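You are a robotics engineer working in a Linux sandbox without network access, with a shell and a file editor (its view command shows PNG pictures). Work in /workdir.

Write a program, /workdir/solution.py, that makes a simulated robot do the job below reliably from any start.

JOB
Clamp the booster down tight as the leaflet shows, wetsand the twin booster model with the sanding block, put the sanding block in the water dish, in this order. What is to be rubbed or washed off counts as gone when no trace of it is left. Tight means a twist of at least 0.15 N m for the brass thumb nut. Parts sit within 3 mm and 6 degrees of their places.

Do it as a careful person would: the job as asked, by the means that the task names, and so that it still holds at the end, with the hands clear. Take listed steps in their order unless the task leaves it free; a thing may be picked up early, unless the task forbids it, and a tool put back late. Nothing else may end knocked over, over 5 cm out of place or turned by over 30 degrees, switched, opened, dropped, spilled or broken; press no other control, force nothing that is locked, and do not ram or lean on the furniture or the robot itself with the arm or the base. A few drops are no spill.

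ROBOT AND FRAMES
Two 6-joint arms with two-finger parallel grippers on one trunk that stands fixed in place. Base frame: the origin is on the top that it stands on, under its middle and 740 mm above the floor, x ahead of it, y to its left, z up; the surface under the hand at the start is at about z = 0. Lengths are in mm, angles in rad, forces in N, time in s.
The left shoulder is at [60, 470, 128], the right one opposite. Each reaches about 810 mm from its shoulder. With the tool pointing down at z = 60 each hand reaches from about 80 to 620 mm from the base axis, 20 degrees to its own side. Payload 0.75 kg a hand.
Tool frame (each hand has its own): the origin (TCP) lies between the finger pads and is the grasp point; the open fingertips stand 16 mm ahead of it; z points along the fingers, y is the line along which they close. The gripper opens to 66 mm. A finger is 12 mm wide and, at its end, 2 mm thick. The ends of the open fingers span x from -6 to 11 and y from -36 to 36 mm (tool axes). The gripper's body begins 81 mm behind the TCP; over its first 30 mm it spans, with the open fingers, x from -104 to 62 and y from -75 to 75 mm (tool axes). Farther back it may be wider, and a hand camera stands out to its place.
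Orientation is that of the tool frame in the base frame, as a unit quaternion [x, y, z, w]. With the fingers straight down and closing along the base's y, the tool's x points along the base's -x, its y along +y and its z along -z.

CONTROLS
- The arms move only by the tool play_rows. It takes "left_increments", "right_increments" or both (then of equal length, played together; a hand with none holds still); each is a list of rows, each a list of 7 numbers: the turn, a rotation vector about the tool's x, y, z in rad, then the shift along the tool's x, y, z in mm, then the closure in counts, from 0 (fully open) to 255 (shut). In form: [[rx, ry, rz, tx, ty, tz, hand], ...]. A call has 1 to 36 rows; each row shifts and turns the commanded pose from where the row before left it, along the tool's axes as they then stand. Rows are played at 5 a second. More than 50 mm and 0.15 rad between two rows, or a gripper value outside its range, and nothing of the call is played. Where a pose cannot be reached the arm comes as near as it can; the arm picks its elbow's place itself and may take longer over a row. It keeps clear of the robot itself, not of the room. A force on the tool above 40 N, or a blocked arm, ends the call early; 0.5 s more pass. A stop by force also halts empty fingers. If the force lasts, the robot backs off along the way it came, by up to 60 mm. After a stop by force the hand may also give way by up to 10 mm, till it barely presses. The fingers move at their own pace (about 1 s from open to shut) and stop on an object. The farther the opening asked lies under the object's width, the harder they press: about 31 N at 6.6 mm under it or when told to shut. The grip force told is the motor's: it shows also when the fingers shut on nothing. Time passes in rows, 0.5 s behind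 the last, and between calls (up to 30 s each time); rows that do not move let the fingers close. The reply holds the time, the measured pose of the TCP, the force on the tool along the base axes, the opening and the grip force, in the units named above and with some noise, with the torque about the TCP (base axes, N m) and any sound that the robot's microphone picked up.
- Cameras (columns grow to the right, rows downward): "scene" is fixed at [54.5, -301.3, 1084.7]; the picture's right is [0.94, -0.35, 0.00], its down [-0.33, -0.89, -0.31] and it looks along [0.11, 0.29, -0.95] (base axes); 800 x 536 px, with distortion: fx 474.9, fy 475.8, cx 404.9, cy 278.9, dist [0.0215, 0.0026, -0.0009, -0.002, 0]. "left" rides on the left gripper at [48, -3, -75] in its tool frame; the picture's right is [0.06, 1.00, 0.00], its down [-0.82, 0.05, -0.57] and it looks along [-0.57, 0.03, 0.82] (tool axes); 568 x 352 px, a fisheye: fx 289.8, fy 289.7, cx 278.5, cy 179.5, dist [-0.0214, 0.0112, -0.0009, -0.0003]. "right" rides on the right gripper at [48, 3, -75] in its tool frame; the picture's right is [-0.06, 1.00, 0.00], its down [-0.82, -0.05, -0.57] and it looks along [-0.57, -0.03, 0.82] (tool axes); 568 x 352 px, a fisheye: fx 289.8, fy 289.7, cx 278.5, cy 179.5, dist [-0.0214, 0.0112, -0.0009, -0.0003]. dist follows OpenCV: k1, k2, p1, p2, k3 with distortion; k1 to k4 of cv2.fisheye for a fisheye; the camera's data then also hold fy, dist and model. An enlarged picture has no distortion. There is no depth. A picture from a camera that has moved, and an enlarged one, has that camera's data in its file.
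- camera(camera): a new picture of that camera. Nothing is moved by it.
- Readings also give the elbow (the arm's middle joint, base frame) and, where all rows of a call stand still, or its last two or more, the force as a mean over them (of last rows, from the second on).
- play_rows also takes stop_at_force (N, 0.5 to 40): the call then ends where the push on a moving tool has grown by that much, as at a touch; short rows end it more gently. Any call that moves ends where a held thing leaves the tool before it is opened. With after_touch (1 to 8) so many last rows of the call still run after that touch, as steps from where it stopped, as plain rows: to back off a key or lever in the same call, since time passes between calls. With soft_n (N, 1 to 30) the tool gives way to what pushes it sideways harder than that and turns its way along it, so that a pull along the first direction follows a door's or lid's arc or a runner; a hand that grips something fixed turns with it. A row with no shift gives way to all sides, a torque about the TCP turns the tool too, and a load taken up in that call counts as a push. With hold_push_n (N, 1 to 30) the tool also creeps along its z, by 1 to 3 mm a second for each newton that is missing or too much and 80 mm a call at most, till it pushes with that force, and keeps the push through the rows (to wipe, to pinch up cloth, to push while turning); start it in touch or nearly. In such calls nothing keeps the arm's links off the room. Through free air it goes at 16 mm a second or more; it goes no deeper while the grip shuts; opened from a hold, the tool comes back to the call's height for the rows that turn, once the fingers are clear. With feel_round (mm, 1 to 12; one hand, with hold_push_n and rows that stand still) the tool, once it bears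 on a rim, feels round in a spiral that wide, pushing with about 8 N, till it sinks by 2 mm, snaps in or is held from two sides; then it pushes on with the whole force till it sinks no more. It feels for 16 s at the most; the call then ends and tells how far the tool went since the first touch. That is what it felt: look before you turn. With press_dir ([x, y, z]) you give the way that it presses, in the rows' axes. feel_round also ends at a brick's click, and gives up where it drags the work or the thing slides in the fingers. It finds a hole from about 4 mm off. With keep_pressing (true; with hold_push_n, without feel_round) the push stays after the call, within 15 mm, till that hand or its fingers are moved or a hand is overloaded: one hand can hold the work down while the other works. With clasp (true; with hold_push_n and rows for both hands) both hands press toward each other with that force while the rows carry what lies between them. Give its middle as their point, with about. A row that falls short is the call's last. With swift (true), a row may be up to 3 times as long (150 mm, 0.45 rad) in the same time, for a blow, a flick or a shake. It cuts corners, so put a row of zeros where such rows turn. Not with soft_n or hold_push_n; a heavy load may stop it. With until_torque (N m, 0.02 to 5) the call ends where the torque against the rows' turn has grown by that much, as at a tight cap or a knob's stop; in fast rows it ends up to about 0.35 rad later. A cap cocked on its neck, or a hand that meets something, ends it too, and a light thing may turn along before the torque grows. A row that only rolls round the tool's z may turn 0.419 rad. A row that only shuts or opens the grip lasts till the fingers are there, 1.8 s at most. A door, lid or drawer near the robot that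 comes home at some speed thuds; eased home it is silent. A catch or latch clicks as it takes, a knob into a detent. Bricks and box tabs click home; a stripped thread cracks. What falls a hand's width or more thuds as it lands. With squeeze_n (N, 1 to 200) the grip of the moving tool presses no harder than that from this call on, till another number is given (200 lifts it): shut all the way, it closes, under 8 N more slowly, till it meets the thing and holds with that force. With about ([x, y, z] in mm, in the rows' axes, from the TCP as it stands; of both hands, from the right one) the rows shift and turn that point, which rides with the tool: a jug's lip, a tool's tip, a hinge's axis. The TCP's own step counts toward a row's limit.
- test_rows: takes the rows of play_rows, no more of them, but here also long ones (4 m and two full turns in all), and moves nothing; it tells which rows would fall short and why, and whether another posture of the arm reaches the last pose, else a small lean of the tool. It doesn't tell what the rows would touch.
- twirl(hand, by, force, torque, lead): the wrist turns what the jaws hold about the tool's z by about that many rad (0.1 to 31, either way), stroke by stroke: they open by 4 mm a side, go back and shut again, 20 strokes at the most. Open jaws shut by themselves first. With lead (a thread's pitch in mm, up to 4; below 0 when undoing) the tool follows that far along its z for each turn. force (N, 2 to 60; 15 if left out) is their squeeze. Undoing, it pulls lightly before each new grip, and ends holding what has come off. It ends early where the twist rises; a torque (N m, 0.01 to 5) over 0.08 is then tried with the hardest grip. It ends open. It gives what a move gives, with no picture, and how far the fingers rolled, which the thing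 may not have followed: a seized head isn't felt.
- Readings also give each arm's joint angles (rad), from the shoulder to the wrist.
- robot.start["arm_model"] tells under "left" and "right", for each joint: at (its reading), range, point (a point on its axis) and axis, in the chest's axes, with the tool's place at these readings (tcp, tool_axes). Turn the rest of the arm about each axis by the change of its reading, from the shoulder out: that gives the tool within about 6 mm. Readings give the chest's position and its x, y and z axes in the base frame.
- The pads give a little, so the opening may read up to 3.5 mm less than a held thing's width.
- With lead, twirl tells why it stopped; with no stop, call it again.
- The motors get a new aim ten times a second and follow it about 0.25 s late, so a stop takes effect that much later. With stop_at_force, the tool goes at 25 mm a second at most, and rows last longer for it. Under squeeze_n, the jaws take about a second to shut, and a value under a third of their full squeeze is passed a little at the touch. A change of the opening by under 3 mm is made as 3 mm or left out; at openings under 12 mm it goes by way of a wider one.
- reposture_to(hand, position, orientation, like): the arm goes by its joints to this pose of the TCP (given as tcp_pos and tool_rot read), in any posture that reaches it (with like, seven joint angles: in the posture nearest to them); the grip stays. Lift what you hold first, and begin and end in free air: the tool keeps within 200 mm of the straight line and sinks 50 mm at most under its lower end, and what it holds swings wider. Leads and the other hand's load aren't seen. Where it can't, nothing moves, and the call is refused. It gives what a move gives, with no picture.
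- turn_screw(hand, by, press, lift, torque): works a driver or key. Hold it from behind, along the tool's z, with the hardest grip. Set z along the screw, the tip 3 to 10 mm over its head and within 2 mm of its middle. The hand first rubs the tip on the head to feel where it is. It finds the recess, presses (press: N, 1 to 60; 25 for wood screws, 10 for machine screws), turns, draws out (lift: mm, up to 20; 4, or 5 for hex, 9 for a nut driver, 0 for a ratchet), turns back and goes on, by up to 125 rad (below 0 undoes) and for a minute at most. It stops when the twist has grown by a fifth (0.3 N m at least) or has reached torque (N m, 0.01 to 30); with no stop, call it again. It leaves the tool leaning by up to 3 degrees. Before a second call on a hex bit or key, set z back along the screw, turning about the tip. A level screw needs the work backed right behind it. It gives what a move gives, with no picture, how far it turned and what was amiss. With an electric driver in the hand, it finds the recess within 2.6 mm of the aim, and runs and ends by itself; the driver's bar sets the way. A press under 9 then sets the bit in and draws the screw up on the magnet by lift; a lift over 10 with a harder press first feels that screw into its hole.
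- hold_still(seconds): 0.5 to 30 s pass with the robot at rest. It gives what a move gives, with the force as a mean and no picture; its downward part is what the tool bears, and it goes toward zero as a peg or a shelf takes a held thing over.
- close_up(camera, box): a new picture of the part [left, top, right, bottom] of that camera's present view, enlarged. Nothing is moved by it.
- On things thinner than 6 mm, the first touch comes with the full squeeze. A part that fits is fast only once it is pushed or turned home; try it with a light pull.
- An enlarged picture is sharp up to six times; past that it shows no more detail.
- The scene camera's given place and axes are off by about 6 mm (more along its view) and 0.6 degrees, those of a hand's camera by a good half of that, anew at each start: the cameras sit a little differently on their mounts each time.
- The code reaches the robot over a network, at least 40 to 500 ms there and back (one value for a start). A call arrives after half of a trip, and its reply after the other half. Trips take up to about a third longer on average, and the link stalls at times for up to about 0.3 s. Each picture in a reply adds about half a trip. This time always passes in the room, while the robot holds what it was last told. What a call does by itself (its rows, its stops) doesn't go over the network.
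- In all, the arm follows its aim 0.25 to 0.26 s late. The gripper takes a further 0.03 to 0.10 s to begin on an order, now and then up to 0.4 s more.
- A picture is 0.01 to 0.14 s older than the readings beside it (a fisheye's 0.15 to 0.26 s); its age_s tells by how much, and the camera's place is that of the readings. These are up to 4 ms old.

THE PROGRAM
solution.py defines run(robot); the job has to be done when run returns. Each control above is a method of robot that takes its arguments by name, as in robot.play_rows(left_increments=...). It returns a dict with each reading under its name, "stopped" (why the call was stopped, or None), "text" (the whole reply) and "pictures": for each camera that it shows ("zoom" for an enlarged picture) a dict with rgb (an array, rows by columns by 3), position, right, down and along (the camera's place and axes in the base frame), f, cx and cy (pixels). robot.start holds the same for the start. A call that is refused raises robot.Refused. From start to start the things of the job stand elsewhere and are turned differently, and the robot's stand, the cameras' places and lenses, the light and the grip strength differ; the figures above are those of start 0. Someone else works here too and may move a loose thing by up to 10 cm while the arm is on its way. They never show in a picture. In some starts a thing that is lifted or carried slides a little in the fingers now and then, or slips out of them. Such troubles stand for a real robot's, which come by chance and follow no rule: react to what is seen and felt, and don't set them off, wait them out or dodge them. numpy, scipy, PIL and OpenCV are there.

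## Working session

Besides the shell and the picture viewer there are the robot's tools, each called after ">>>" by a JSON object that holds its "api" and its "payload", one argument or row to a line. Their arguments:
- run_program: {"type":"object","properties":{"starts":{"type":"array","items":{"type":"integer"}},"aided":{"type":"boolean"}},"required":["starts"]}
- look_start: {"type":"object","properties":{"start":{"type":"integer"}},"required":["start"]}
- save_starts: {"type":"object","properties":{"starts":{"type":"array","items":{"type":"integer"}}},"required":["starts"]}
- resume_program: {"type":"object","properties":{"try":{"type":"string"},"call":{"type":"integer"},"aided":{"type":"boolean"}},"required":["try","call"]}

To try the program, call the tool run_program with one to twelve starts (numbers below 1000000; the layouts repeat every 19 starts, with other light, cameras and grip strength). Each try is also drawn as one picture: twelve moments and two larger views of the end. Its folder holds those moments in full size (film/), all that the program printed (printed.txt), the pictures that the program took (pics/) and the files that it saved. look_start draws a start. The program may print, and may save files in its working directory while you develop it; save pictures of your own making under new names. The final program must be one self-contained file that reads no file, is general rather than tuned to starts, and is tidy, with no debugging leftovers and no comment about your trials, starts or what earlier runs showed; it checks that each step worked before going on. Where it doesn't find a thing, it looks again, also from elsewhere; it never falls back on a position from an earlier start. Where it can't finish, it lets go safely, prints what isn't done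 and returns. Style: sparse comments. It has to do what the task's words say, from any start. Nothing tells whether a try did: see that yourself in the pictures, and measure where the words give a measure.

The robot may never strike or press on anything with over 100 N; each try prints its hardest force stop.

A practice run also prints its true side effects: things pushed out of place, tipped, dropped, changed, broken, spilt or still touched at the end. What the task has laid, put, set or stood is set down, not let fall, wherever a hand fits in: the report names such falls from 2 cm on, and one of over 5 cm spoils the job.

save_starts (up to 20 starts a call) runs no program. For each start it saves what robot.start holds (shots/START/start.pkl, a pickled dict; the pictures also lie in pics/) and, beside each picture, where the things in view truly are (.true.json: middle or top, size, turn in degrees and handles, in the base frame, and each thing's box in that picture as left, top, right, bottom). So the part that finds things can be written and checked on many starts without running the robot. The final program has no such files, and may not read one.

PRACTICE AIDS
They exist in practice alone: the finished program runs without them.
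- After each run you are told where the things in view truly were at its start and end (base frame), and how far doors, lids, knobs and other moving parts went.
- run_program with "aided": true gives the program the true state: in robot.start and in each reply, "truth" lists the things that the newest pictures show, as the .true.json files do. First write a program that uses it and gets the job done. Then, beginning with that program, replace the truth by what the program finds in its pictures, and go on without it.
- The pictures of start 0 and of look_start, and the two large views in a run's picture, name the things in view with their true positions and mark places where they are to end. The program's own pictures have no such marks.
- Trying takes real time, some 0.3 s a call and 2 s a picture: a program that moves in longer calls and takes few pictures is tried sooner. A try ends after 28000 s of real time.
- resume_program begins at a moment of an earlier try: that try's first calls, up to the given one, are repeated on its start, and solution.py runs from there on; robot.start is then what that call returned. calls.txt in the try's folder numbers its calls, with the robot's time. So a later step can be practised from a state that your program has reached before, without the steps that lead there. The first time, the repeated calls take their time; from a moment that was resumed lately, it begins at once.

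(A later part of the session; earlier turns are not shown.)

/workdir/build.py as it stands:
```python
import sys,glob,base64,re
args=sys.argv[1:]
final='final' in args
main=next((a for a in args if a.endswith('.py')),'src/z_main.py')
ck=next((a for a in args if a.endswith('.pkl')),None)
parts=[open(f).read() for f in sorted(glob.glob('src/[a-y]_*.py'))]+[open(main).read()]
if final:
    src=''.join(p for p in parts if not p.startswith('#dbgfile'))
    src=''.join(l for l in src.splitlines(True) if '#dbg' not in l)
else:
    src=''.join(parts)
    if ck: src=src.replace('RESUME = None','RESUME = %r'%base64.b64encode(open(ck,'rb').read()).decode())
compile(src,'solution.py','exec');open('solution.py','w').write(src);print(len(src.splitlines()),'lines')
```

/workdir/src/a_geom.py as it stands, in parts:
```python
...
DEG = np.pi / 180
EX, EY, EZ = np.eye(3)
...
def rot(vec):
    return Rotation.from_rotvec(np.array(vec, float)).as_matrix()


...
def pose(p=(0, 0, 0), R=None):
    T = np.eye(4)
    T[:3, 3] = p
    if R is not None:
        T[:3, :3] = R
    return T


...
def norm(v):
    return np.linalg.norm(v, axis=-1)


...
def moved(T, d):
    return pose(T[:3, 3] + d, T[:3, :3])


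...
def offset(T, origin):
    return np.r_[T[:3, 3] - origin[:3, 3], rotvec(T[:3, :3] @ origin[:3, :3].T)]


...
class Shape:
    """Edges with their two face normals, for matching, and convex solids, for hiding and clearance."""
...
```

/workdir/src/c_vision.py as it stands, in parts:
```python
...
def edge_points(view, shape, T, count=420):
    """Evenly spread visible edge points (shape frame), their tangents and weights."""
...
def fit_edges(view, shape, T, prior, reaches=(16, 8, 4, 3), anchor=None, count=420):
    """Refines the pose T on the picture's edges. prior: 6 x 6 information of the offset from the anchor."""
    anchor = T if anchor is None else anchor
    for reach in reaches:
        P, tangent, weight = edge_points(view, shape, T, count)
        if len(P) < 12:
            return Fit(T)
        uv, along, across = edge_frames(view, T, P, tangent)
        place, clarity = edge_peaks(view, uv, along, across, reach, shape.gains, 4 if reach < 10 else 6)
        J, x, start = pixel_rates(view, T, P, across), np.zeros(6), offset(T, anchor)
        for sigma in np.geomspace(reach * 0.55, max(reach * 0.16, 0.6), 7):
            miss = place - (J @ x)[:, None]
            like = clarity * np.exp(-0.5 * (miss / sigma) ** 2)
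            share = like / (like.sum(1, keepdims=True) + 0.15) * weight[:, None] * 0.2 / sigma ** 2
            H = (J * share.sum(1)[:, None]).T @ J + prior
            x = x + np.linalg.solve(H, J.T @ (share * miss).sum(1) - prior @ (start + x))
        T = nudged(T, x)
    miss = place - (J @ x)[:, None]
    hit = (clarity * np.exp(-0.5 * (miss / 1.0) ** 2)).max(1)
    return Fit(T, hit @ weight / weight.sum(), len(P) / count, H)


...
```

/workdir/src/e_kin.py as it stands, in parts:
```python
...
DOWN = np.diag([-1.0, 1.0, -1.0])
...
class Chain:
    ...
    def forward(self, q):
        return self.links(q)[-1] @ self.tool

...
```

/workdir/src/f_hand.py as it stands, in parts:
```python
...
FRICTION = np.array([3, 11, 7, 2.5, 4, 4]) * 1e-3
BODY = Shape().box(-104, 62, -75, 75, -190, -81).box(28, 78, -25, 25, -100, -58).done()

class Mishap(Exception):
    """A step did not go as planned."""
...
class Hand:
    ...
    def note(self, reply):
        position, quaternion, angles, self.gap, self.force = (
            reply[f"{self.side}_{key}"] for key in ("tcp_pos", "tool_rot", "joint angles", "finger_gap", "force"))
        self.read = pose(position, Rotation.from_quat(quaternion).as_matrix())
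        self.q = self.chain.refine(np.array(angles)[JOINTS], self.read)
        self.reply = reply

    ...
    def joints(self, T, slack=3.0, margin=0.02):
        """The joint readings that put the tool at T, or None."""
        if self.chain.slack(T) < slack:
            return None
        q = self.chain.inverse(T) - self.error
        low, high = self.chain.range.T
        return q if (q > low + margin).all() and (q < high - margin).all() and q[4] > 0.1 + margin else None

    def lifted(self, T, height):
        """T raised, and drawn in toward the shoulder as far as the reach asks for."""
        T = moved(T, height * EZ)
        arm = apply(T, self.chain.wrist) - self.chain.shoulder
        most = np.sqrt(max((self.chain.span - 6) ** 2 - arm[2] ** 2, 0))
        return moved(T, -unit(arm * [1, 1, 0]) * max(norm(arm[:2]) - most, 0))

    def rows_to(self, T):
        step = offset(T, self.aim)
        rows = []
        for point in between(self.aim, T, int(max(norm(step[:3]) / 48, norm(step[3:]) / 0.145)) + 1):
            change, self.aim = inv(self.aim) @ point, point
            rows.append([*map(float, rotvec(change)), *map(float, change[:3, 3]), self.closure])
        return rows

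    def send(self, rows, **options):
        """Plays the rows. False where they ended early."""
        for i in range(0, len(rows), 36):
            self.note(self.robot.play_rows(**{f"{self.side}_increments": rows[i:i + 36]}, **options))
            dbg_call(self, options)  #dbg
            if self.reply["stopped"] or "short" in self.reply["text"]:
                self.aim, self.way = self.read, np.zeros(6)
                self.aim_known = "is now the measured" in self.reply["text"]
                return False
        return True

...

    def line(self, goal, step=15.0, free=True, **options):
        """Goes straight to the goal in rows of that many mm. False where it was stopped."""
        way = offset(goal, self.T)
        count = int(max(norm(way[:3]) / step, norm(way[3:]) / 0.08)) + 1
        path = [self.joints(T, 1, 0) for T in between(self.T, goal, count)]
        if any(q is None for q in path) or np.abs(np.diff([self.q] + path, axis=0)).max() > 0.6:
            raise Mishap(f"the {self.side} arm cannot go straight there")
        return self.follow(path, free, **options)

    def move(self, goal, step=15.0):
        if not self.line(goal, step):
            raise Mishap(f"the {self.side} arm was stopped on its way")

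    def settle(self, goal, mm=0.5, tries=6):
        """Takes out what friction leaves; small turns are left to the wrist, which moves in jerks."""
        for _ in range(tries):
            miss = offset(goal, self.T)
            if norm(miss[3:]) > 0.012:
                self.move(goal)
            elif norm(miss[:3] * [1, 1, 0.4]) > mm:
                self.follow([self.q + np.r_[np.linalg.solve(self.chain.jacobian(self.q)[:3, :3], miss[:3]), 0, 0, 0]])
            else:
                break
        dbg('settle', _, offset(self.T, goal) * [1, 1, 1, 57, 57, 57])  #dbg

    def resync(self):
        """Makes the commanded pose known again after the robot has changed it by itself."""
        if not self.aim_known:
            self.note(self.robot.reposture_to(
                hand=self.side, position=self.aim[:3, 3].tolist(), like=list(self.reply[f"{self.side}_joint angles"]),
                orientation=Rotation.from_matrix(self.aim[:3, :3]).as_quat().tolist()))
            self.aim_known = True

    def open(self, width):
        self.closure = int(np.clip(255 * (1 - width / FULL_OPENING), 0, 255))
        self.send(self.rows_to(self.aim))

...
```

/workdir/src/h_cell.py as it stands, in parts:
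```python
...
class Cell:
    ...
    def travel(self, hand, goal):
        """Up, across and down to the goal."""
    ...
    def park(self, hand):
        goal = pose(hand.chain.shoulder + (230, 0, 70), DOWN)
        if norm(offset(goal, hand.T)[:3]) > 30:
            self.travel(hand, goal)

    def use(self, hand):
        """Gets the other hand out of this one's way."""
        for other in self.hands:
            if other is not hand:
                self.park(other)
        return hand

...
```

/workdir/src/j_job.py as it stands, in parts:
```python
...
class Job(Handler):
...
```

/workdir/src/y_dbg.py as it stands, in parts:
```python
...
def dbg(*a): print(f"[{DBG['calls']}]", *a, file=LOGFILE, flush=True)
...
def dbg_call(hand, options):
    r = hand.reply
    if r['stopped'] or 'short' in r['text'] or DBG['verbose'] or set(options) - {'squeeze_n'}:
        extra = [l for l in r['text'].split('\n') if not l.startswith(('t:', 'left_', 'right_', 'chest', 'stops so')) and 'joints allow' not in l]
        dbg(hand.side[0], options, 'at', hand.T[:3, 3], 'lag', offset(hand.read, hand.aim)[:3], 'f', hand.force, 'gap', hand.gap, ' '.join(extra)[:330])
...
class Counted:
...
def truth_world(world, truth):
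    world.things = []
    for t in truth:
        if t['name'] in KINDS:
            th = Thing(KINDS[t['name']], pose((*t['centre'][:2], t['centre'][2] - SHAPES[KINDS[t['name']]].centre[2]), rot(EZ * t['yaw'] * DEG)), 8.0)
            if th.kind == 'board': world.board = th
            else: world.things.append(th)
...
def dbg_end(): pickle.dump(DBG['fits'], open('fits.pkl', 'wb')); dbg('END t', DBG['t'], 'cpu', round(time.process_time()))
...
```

View /workdir/v/m.png

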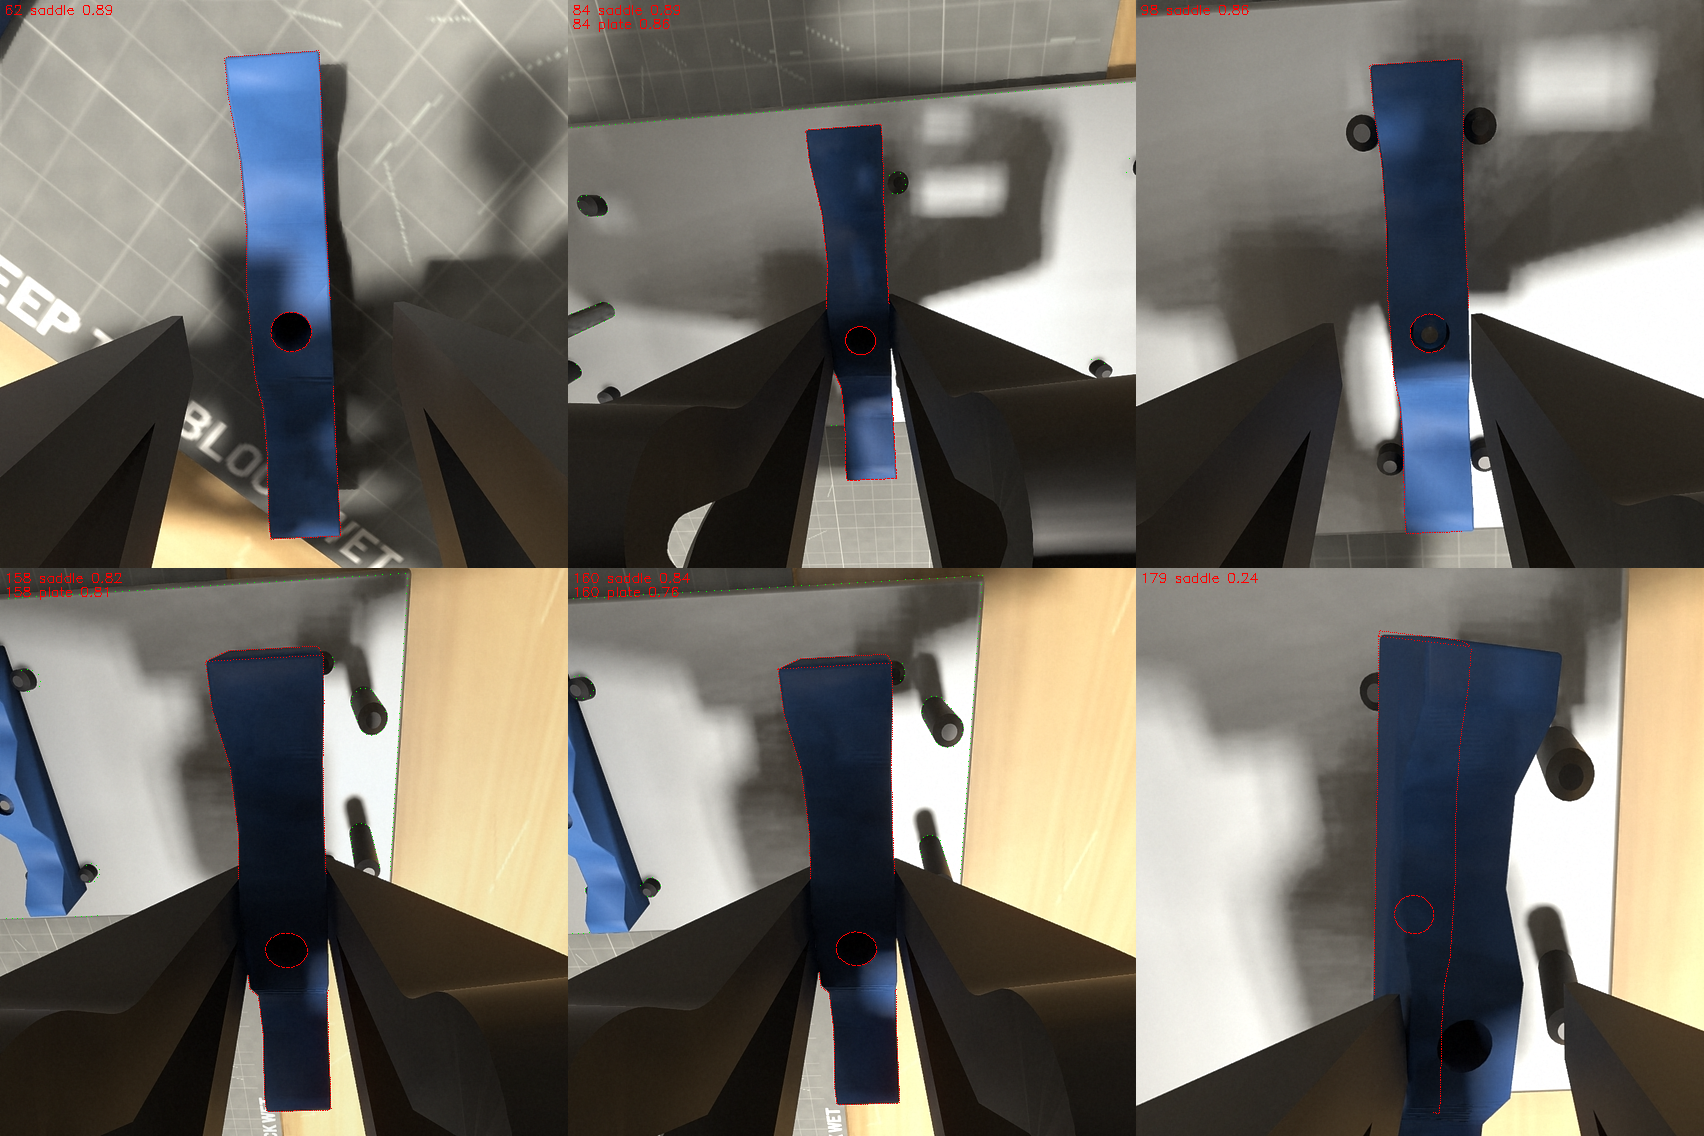

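```bash
cd /workdir; python - <<'E'
s=open('src/f_hand.py').read()
a=s.index("    def send(self");b=s.index("    def line(self")
s=s[:a]+'''    def command(self, q):
        return self.chain.forward(q - self.sag + FRICTION * self.way)

    def assume_rest(self):
        """After the robot has changed the commanded pose by itself."""
        self.aim, self.aim_known = self.command(self.q), False

    def send(self, rows, **options):
        """Plays the rows. False where they ended early."""
        for i in range(0, len(rows), 36):
            self.note(self.robot.play_rows(**{f"{self.side}_increments": rows[i:i + 36]}, **options))
            dbg_call(self, options)  #dbg
            early = bool(self.reply["stopped"]) or "short" in self.reply["text"]
            if early or "hold_push_n" in options:
                self.assume_rest()
            if early:
                return False
        return True

    def follow(self, path, free=True, **options):
        """Goes through the joint readings in path, leading each joint by its friction."""
        rows, anchor = [], self.q - 0.003 * self.way
        for q in path:
            anchor = np.clip(anchor, q - 0.003, q + 0.003)
            self.way = (q - anchor) / 0.003
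            rows += self.rows_to(self.command(q))
        sliding = ((path[-1] - np.array([self.q] + path)) * self.way).max(0) > 0.012
        done = self.send(rows + self.rows_to(self.aim), **options)
        if done and free:
            self.sag = np.clip(self.sag + 0.7 * (self.q - path[-1]) * sliding, -0.05, 0.05)
        return done

'''+s[b:]
a=s.index("    def settle(self");b=s.index("    def resync(self")
s=s[:a]+'''    def settle(self, goal, mm=0.6, tries=5):
        """Comes down to the goal from the same side till it is hit: friction spoils small corrections."""
        end = self.joints(goal)
        if end is None:
            raise Mishap(f"the {self.side} arm does not reach there")
        for _ in range(tries):
            if not self.follow([end - RUN_UP * share for share in (1, 1, 0.6, 0.3, 0.1, 0)]):
                raise Mishap(f"the {self.side} arm was stopped on its way")
            if norm(offset(self.T, goal)[:3] * [1, 1, 0.5]) < mm:
                break
        dbg('settle', _, offset(self.T, goal) * [1, 1, 1, 57, 57, 57])  #dbg

'''+s[b:]
s=s.replace("BODY = Shape()","RUN_UP = np.array([14, 22, 16, -16, -20, 16]) * 1e-3\nBODY = Shape()")
open('src/f_hand.py','w').write(s)
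s=open('src/c_vision.py').read()
s=s.replace('''    anchor = T if anchor is None else anchor
''','''    anchor = T if anchor is None else anchor
    count = int(count / np.clip(len(edge_points(view, shape, T, 100)[0]) / 80, 0.25, 1))
''')
open('src/c_vision.py','w').write(s)
E
cat > exp2.py <<'E'
def run(robot):
    robot=Counted(robot);c=Job(robot);w=c.world;truth_world(w,robot.start['truth'])
    rng=np.random.default_rng(0)
    for h in c.hands: c.park(h)
    for h in c.hands:
        c.use(h)
        for r,z in ((200,130),(300,130),(400,130),(480,130),(540,130),(570,70),(450,70),(300,70)):
            a=-h.sign*(rng.uniform(20,60) if z>100 else 0)*DEG
            if z<100: a=-h.sign*(58 if h.sign>0 else 40)*DEG
            G=pose((60+r*np.cos(a),h.sign*470+r*np.sin(a),z+(40 if z<100 else 20)),rot(EZ*rng.uniform(-60,60)*DEG)@DOWN)
            c.travel(h,h.lifted(G,55));e0=offset(h.T,h.lifted(G,55))[:3]
            h.move(h.lifted(G,30));h.settle(moved(G,20*EZ),.5)
            h.line(moved(G,4*EZ),4,stop_at_force=12);e1=offset(h.T,moved(G,4*EZ))[:3]
            h.move(G,2);e2=offset(h.T,G)[:3]
            h.move(moved(G,10*EZ),3);e3=offset(h.T,moved(G,10*EZ))[:3]
            dbg('R',h.side,r,'arrive',e0,'down',e1,'end',e2,'up',e3,'sag',h.sag*1000)
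    dbg_end()
E
python build.py exp2.py
```

```text
1224 lines
```

>>> {"api": "run_program", "payload": {
  "starts": [1],
  "aided": true
}}

```text
start 1: the program crashed; ended at 96 s after 62 calls; force stops 0; side effects: none; picture: runs/017_start1/film.png
truly, at the start (base frame, mm): cradle plate middle [275.0, -152.0, 51.0], turned 1.0 degrees; twin booster model middle [425.0, 200.0, 24.0], turned -90.0 degrees; blue saddle middle [242.0, 98.0, 19.0], turned -47.0 degrees; blue saddle middle [265.0, 174.0, 19.0], turned -89.0 degrees; blue saddle middle [272.0, 239.0, 19.0], turned -153.0 degrees; orange clamp bar middle [155.0, 215.0, 11.0], turned -32.0 degrees; orange clamp bar middle [243.0, 351.0, 15.0], turned 36.0 degrees; brass thumb nut middle [487.0, 4.0, 16.0], turned -114.0 degrees; brass thumb nut middle [425.0, -386.0, 16.0], turned -151.0 degrees; sanding block middle [120.0, -261.0, 12.0], turned 139.0 degrees; wet dish top [260.0, -376.0, 13.0], turned -22.0 degrees; sanding board middle [360.0, -50.0, 4.0], turned -90.0 degrees; water dish middle [260.0, -376.0, 24.0], turned -22.0 degrees; cradle leaflet middle [635.0, -50.0, 133.0], turned -90.0 degrees
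truly, at the end (base frame, mm): cradle plate middle [275.0, -152.0, 51.0], turned 1.0 degrees; twin booster model middle [425.0, 200.0, 24.0], turned -90.0 degrees; blue saddle middle [242.0, 98.0, 19.0], turned -47.0 degrees; blue saddle middle [265.0, 174.0, 19.0], turned -89.0 degrees; blue saddle middle [272.0, 239.0, 19.0], turned -153.0 degrees; orange clamp bar middle [155.0, 215.0, 11.0], turned -32.0 degrees; orange clamp bar middle [243.0, 351.0, 15.0], turned 36.0 degrees; brass thumb nut middle [425.0, -386.0, 16.0], turned -151.0 degrees; sanding block middle [120.0, -261.0, 12.0], turned 139.0 degrees; wet dish top [260.0, -376.0, 13.0], turned -22.0 degrees; sanding board middle [360.0, -50.0, 4.0], turned -90.0 degrees; water dish middle [260.0, -376.0, 24.0], turned -22.0 degrees; cradle leaflet middle [635.0, -50.0, 133.0], turned -90.0 degrees
Traceback (most recent call last):
  File "solution.py", line 1219, in run
    h.move(h.lifted(G,30));h.settle(moved(G,20*EZ),.5)
                           ~~~~~~~~^^^^^^^^^^^^^^^^^^^
  File "solution.py", line 681, in settle
    raise Mishap(f"the {self.side} arm does not reach there")
<run_path>.Mishap: the left arm does not reach there
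```

```bash
cd /workdir; grep -v stop_at $(ls -d runs/* | tail -1)/log.txt | cut -c1-200
```

```text
[14] settle 1 [ 0.2  0.1 -0.7 -0.2  0.2 -0. ]
[17] R left 200 arrive [ 0.2 -0.7 -2.1] down [-0.1  0.4  0.1] end [ 0.6 -0.5 -0.4] up [-0.9  0.9  2.5] sag [-3.5  8.4  9.8  3.2 -0.3 -5.2]
[23] settle 1 [-0.1 -0.2 -0.4 -0.2  0.1  0. ]
[26] R left 300 arrive [ 1.8 -1.2 -0.1] down [-0.1  0.6  0.2] end [-0.1 -0.2  0.1] up [-0.2 -0.5  1. ] sag [-1.6 10.8  7.7  3.2  0.1 -1.9]
[33] settle 2 [-0.1 -0.1  0.8  0.1 -0.2  0. ]
[36] R left 400 arrive [-0.7 -0.7  0.2] down [-0.3 -1.1 -1.5] end [-0.7  0.5 -3.7] up [-0.   0.7 -2.2] sag [ 0.5 13.5  8.2 -0.2  0.5  1.9]
[42] settle 1 [-0.2  0.   0.1 -0.2 -0.1  0. ]
[45] R left 480 arrive [ 0.8  1.  -0.8] down [-0.9 -0.4 -0.2] end [-0.6 -0.9  0.5] up [-0.  -1.9 -0.1] sag [-0.3 14.8  7.4 -0.9  3.2 -0.5]
[54] settle 4 [-0.6  0.9 -1.   0.1  0.1 -0. ]
[57] R left 540 arrive [ 0.4  0.5 -1.3] down [-0.7  0.   3.5] end [-0.4 -1.3 -5. ] up [ 1.  -0.8  1.3] sag [-0.4 26.4 10.4  2.8 -2.4 -0.2]
```

```bash
cd /workdir && ls && wc -l src/*.py && cat build.py src/a_geom.py src/b_shapes.py
```

```text
build.py
calib.py
dev.py
exp.py
exp2.py
mont.py
pics
runs
sf.py
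shots
show.py
solution.py
src
start0
t1.py
t2.py
t3.py
t4.py
t5.py
t6.py
t7.py
t8.py
t9.py
v
  180 src/a_geom.py
   88 src/b_shapes.py
   41 src/base0.py
  153 src/c_vision.py
   58 src/d_search.py
   77 src/e_kin.py
  162 src/f_hand.py
  111 src/g_world.py
  158 src/h_cell.py
  114 src/i_handling.py
   52 src/j_job.py
   32 src/x0.py
   54 src/y_dbg.py
 1280 total
import sys,glob,base64,re
args=sys.argv[1:]
final='final' in args
main=next((a for a in args if a.endswith('.py')),'src/z_main.py')
ck=next((a for a in args if a.endswith('.pkl')),None)
parts=[open(f).read() for f in sorted(glob.glob('src/[a-y]_*.py'))]+[open(main).read()]
if final:
    src=''.join(p for p in parts if not p.startswith('#dbgfile'))
    src=''.join(l for l in src.splitlines(True) if '#dbg' not in l)
else:
    src=''.join(parts)
    if ck: src=src.replace('RESUME = None','RESUME = %r'%base64.b64encode(open(ck,'rb').read()).decode())
compile(src,'solution.py','exec');open('solution.py','w').write(src);print(len(src.splitlines()),'lines')
"""Assembles the sanding cradle, wet-sands the twin booster and leaves the block in the water dish."""
import functools
import itertools

import cv2
import numpy as np
from scipy import ndimage
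from scipy.optimize import least_squares
from scipy.spatial import ConvexHull
from scipy.spatial.transform import Rotation

DEG = np.pi / 180
EX, EY, EZ = np.eye(3)


# ---------------------------------------------------------------- poses (4 x 4, mm)

def rot(vec):
    return Rotation.from_rotvec(np.array(vec, float)).as_matrix()


def rotvec(R):
    return Rotation.from_matrix(R[:3, :3]).as_rotvec()


def pose(p=(0, 0, 0), R=None):
    T = np.eye(4)
    T[:3, 3] = p
    if R is not None:
        T[:3, :3] = R
    return T


def shift(x=0.0, y=0.0, z=0.0):
    return pose((x, y, z))


def turn(axis, angle):
    return pose(R=rot(np.asarray(axis) * angle))


def inv(T):
    return pose(-T[:3, :3].T @ T[:3, 3], T[:3, :3].T)


def apply(T, P):
    return np.asarray(P, float) @ T[:3, :3].T + T[:3, 3]


def norm(v):
    return np.linalg.norm(v, axis=-1)


def unit(v):
    return v / np.maximum(norm(v), 1e-9)[..., None]


def moved(T, d):
    return pose(T[:3, 3] + d, T[:3, :3])


def nudged(T, x):
    """T shifted by x[:3] and turned about its own origin by x[3:], both in the outer axes."""
    return pose(T[:3, 3] + x[:3], rot(x[3:]) @ T[:3, :3])


def offset(T, origin):
    return np.r_[T[:3, 3] - origin[:3, 3], rotvec(T[:3, :3] @ origin[:3, :3].T)]


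def between(A, B, count):
    """Evenly spaced poses from A (left out) to B."""
    return [nudged(A, offset(B, A) * k / count) for k in range(1, count + 1)]


def heading(T):
    return np.arctan2(T[1, 0], T[0, 0])


def slope(v):
    return np.arccos(np.clip(v[2], -1, 1))


def wrap(a, period=2 * np.pi):
    return (a + period / 2) % period - period / 2


# ---------------------------------------------------------------- shapes

class Shape:
    """Edges with their two face normals, for matching, and convex solids, for hiding and clearance."""

    def __init__(self):
        self.rows, self.solids, self.corners = [], [], []

    def edge(self, a, b, n1, n2, weight=1.0):
        """A weight of 0 marks a crease of a round face, seen only as an outline."""
        self.rows.append(np.r_[a, b, unit(np.array(n1, float)), unit(np.array(n2, float)), weight])

    def solid(self, points):
        self.solids.append(np.unique(ConvexHull(points).equations.round(4), axis=0))
        self.corners.append(np.array(points, float))
        return self

    def prism(self, outline, x0, x1, pieces=None, weight=1.0):
        """An anticlockwise outline in (y, z), drawn out along x."""
        pts = [np.array([0.0, y, z]) for y, z in outline]
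        normals = [np.cross(b - a, EX) for a, b in zip(pts, pts[1:] + pts[:1])]
        for i, (a, b) in enumerate(zip(pts, pts[1:] + pts[:1])):
            self.edge(a + x0 * EX, b + x0 * EX, normals[i], -EX, weight)
            self.edge(a + x1 * EX, b + x1 * EX, normals[i], EX, weight)
            sharp = unit(normals[i - 1]) @ unit(normals[i]) < 0.3
            self.edge(a + x0 * EX, a + x1 * EX, normals[i - 1], normals[i], weight * sharp)
        for piece in pieces or [outline]:
            self.solid([(x, y, z) for x in (x0, x1) for y, z in piece])
        return self

    def box(self, x0, x1, y0, y1, z0, z1, weight=1.0):
        return self.prism([(y0, z0), (y1, z0), (y1, z1), (y0, z1)], x0, x1, weight=weight)

    def lathe(self, profile, at=np.eye(4), sides=32, solid=True):
        """Rows of (radius, height, edge weight), from bottom to top, turned about the z of `at`."""
        ang = np.arange(sides + 1) * 2 * np.pi / sides
        out = np.c_[np.cos(ang), np.sin(ang), 0 * ang] @ at[:3, :3].T
        mid, up = unit(out[:-1] + out[1:]), at[:3, 2]
        rings = [at[:3, 3] + out * r * (1 + 3.3 / sides ** 2) + up * h for r, h, _ in profile]
        faces = [np.tile(-up, (sides, 1))]
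        faces += [mid * (b[1] - a[1]) - up * (b[0] - a[0]) for a, b in zip(profile, profile[1:])]
        faces += [np.tile(up, (sides, 1))]
        for k, i in itertools.product(range(len(profile)), range(sides)):
            self.edge(rings[k][i], rings[k][i + 1], faces[k][i], faces[k + 1][i], profile[k][2])
            if k and profile[k][1] != profile[k - 1][1]:
                self.edge(rings[k - 1][i], rings[k][i], faces[k][i - 1], faces[k][i], 0)
        if solid:
            self.solid(np.vstack([ring[:-1:sides // 8] for ring in rings]))
        return self

    def rim(self, radius, z, facing, weight=2.0):
        """The mouth of a hole on the z axis."""
        ang = np.arange(25) * np.pi / 12
        ring = np.c_[np.cos(ang), np.sin(ang), 0 * ang] * radius * 1.006 + z * EZ
        for a, b in zip(ring, ring[1:]):
            self.edge(a, b, facing * EZ, facing * EZ, weight)
        return self

    def done(self, gains=(0.6, 1.0, 1.0)):
        """gains: how much brightness and the two colour ratios count at its edges."""
        self.gains = np.array(gains, np.float32)
        table = np.array(self.rows).reshape(-1, 13)
        self.a, self.b, self.n1, self.n2 = (table[:, i:i + 3] for i in (0, 3, 6, 9))
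        self.weight = table[:, 12]
        self.points = np.vstack(self.corners)
        self.lo, self.hi = self.points.min(0), self.points.max(0)
        self.centre = (self.lo + self.hi) / 2
        return self

    def hides(self, P, eye, grow=-0.25):
        """Which of the points P this shape hides from the eye (all in its own frame)."""
        hidden = np.zeros(len(P), bool)
        for planes in self.solids:
            f0 = P @ planes[:, :3].T + planes[:, 3] - grow
            f1 = planes[:, :3] @ eye + planes[:, 3] - grow
            t = f0 / np.where(np.abs(f0 - f1) < 1e-9, 1e-9, f0 - f1)
            enter = np.where(f0 > 0, np.where(f1 > 0, 2.0, t), 0.0).max(1)
            leave = np.where((f0 <= 0) & (f1 > 0), t, 1.0).min(1)
            hidden |= enter < leave
        return hidden

    def distance(self, P):
        """A lower bound of the distance of each point from the shape, negative inside."""
        return np.min([(P @ planes[:, :3].T + planes[:, 3]).max(1) for planes in self.solids], axis=0)

    def seen_edges(self, eye):
        view = eye - self.a
        front1, front2 = (self.n1 * view).sum(1) > 0, (self.n2 * view).sum(1) > 0
        outline = front1 != front2
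        keep = outline | (front1 & (self.weight > 0))
        weight = np.where(outline, np.maximum(self.weight, 1.0), self.weight * 0.7)
        return self.a[keep], self.b[keep], weight[keep]


# ---------------------------------------------------------------- the things (origin: middle of the underside)

BOARD_TOP = 8.0
PLATE_TOP = 14.0
STUD_X = 95.0
STUD_TIP = 88.0
PIN_TIP = 34.0
TUBE_Y, TUBE_R = 22.5, 15.0
SADDLE_SEAT, BOOSTER_SEAT, BAR_SEAT, NUT_SEAT = PLATE_TOP, 26.9, 48.5, 70.4
GREY = (1.0, 0.5, 0.5)


def plate_shape():
    s, top = Shape().box(-130, 130, -54.9, 54.9, 0, PLATE_TOP), PLATE_TOP
    signs = list(itertools.product((-1, 1), repeat=2))
    for x in (-STUD_X, 0, STUD_X):
        tip = STUD_TIP if x else PIN_TIP
        s.lathe([(2.95, top, 1), (2.95, tip - 1, 0), (2.2, tip, 0)], shift(x), 16)
        for a, b in signs:
            s.lathe([(2.9, top, 1), (2.9, top + 4.6, 0), (1.5, top + 6, 0)], shift(x + a * 10.6, b * 33.8), 16)
    for a, b in signs:
        s.lathe([(3.9, top, 1), (3.9, top + 32.5, 0), (2, top + 34.4, 0)], shift(a * 118, b * 22.45), 16)
    return s.done(GREY)


def saddle_shape():
    half = [(42, 0), (42, 20.9), (37, 20.9), (27.8, 11.9), (17.1, 11.9), (7.9, 20.9)]
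    outline = half + [(-y, z) for y, z in half[::-1]]
    horn = [(42, 11.9), (42, 20.9), (37, 20.9), (27.8, 11.9)]
    pieces = [[(-42, 0), (42, 0), (42, 11.9), (-42, 11.9)], horn, [(-y, z) for y, z in horn], outline[4:8]]
    return Shape().prism(outline, -7, 7, pieces).rim(3.5, 20.9, 1).rim(3.5, 0, -1).done()


def bar_shape():
    half = [(37.1, 12), (37.1, 0), (42, 0), (42, 22)]
    foot = [(37.1, 0), (42, 0), (42, 12), (37.1, 12)]
    pieces = [[(-42, 12), (42, 12), (42, 22), (-42, 22)], foot, [(-y, z) for y, z in foot]]
    s = Shape().prism(half + [(-y, z) for y, z in half[::-1]], -7, 7, pieces)
    s.box(-6.3, 6.3, 13.5, 31.5, 8.4, 12, 0).box(-6.3, 6.3, -31.5, -13.5, 8.4, 12, 0)
    return s.rim(3.85, 22, 1).rim(3.85, 12, -1).done()


def nut_shape():
    s = Shape().lathe([(6.5, 0, 1), (6.5, 5, 0)]).lathe([(12.2, 5, 0), (12.9, 5.6, 0), (12.9, 14.4, 0), (12.2, 15, 1)])
    return s.rim(3.7, 15, 1).rim(3.3, 0, -1, 1).done()


def booster_shape():
    s = Shape()
    for y in (-TUBE_Y, TUBE_Y):
        s.lathe([(13, -111, 1), (15.1, -107.5, 0), (15.1, 97, 0), (13.2, 111.4, 1)],
                shift(0, y, TUBE_R) @ turn(EY, np.pi / 2))
    for x in (-66, 82):
        for dx in (-6.2, 6.2):
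            s.edge((x + dx, -8, 20), (x + dx, 8, 20), EZ, np.sign(dx) * EX, 2)
        s.solid(list(itertools.product((x - 6, x + 6), (-8, 8), (10, 20))))
        s.solid(list(itertools.product((x - 6, x + 6), (-2, 2), (20, 33))))
    return s.done(GREY)


@functools.lru_cache
def finger_shape(gap, length=97.0):
    s = Shape()
    for k in (-1, 1):
        tip = np.array([[5, 0, 16], [-5, 0, 16], [-5, 1.7, 16], [5, 1.7, 16]])
        back = tip + np.array([[6.3, 0, -30], [-9.8, 2.7, -30], [-9.8, 13.1, -30], [6.3, 13.1, -30]]) * length / 30
        tip, back = (tip + gap / 2 * EY) * [1, k, 1], (back + gap / 2 * EY) * [1, k, 1]
        normals = [np.cross(tip[(i + 1) % 4] - tip[i], back[i] - tip[i]) for i in range(4)]
        normals = [n * np.sign(n @ (tip[i] - np.vstack([tip, back]).mean(0))) for i, n in enumerate(normals)]
        for i in range(4):
            s.edge(tip[i], tip[(i + 1) % 4], normals[i], EZ, 0)
            s.edge(tip[i], back[i], normals[i - 1], normals[i], 0)
        s.solid(np.vstack([tip, back]))
    return s.done(GREY)


SHAPES = {
    "plate": plate_shape(),
    "saddle": saddle_shape(),
    "bar": bar_shape(),
    "nut": nut_shape(),
    "booster": booster_shape(),
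    "block": Shape().box(-22, 22, -14, 14, 4.2, 23.7).box(-22, 22, -14, 14, 0, 4.2, 0).done(),
    "dish": Shape().lathe([(49, 0, 1), (53.5, 32, 1)], sides=48).rim(50.3, 32, 1, 1).done((1, 1, 1)),
    "board": Shape().box(-400, 400, -160, 160, 0, BOARD_TOP).done(),
}
```

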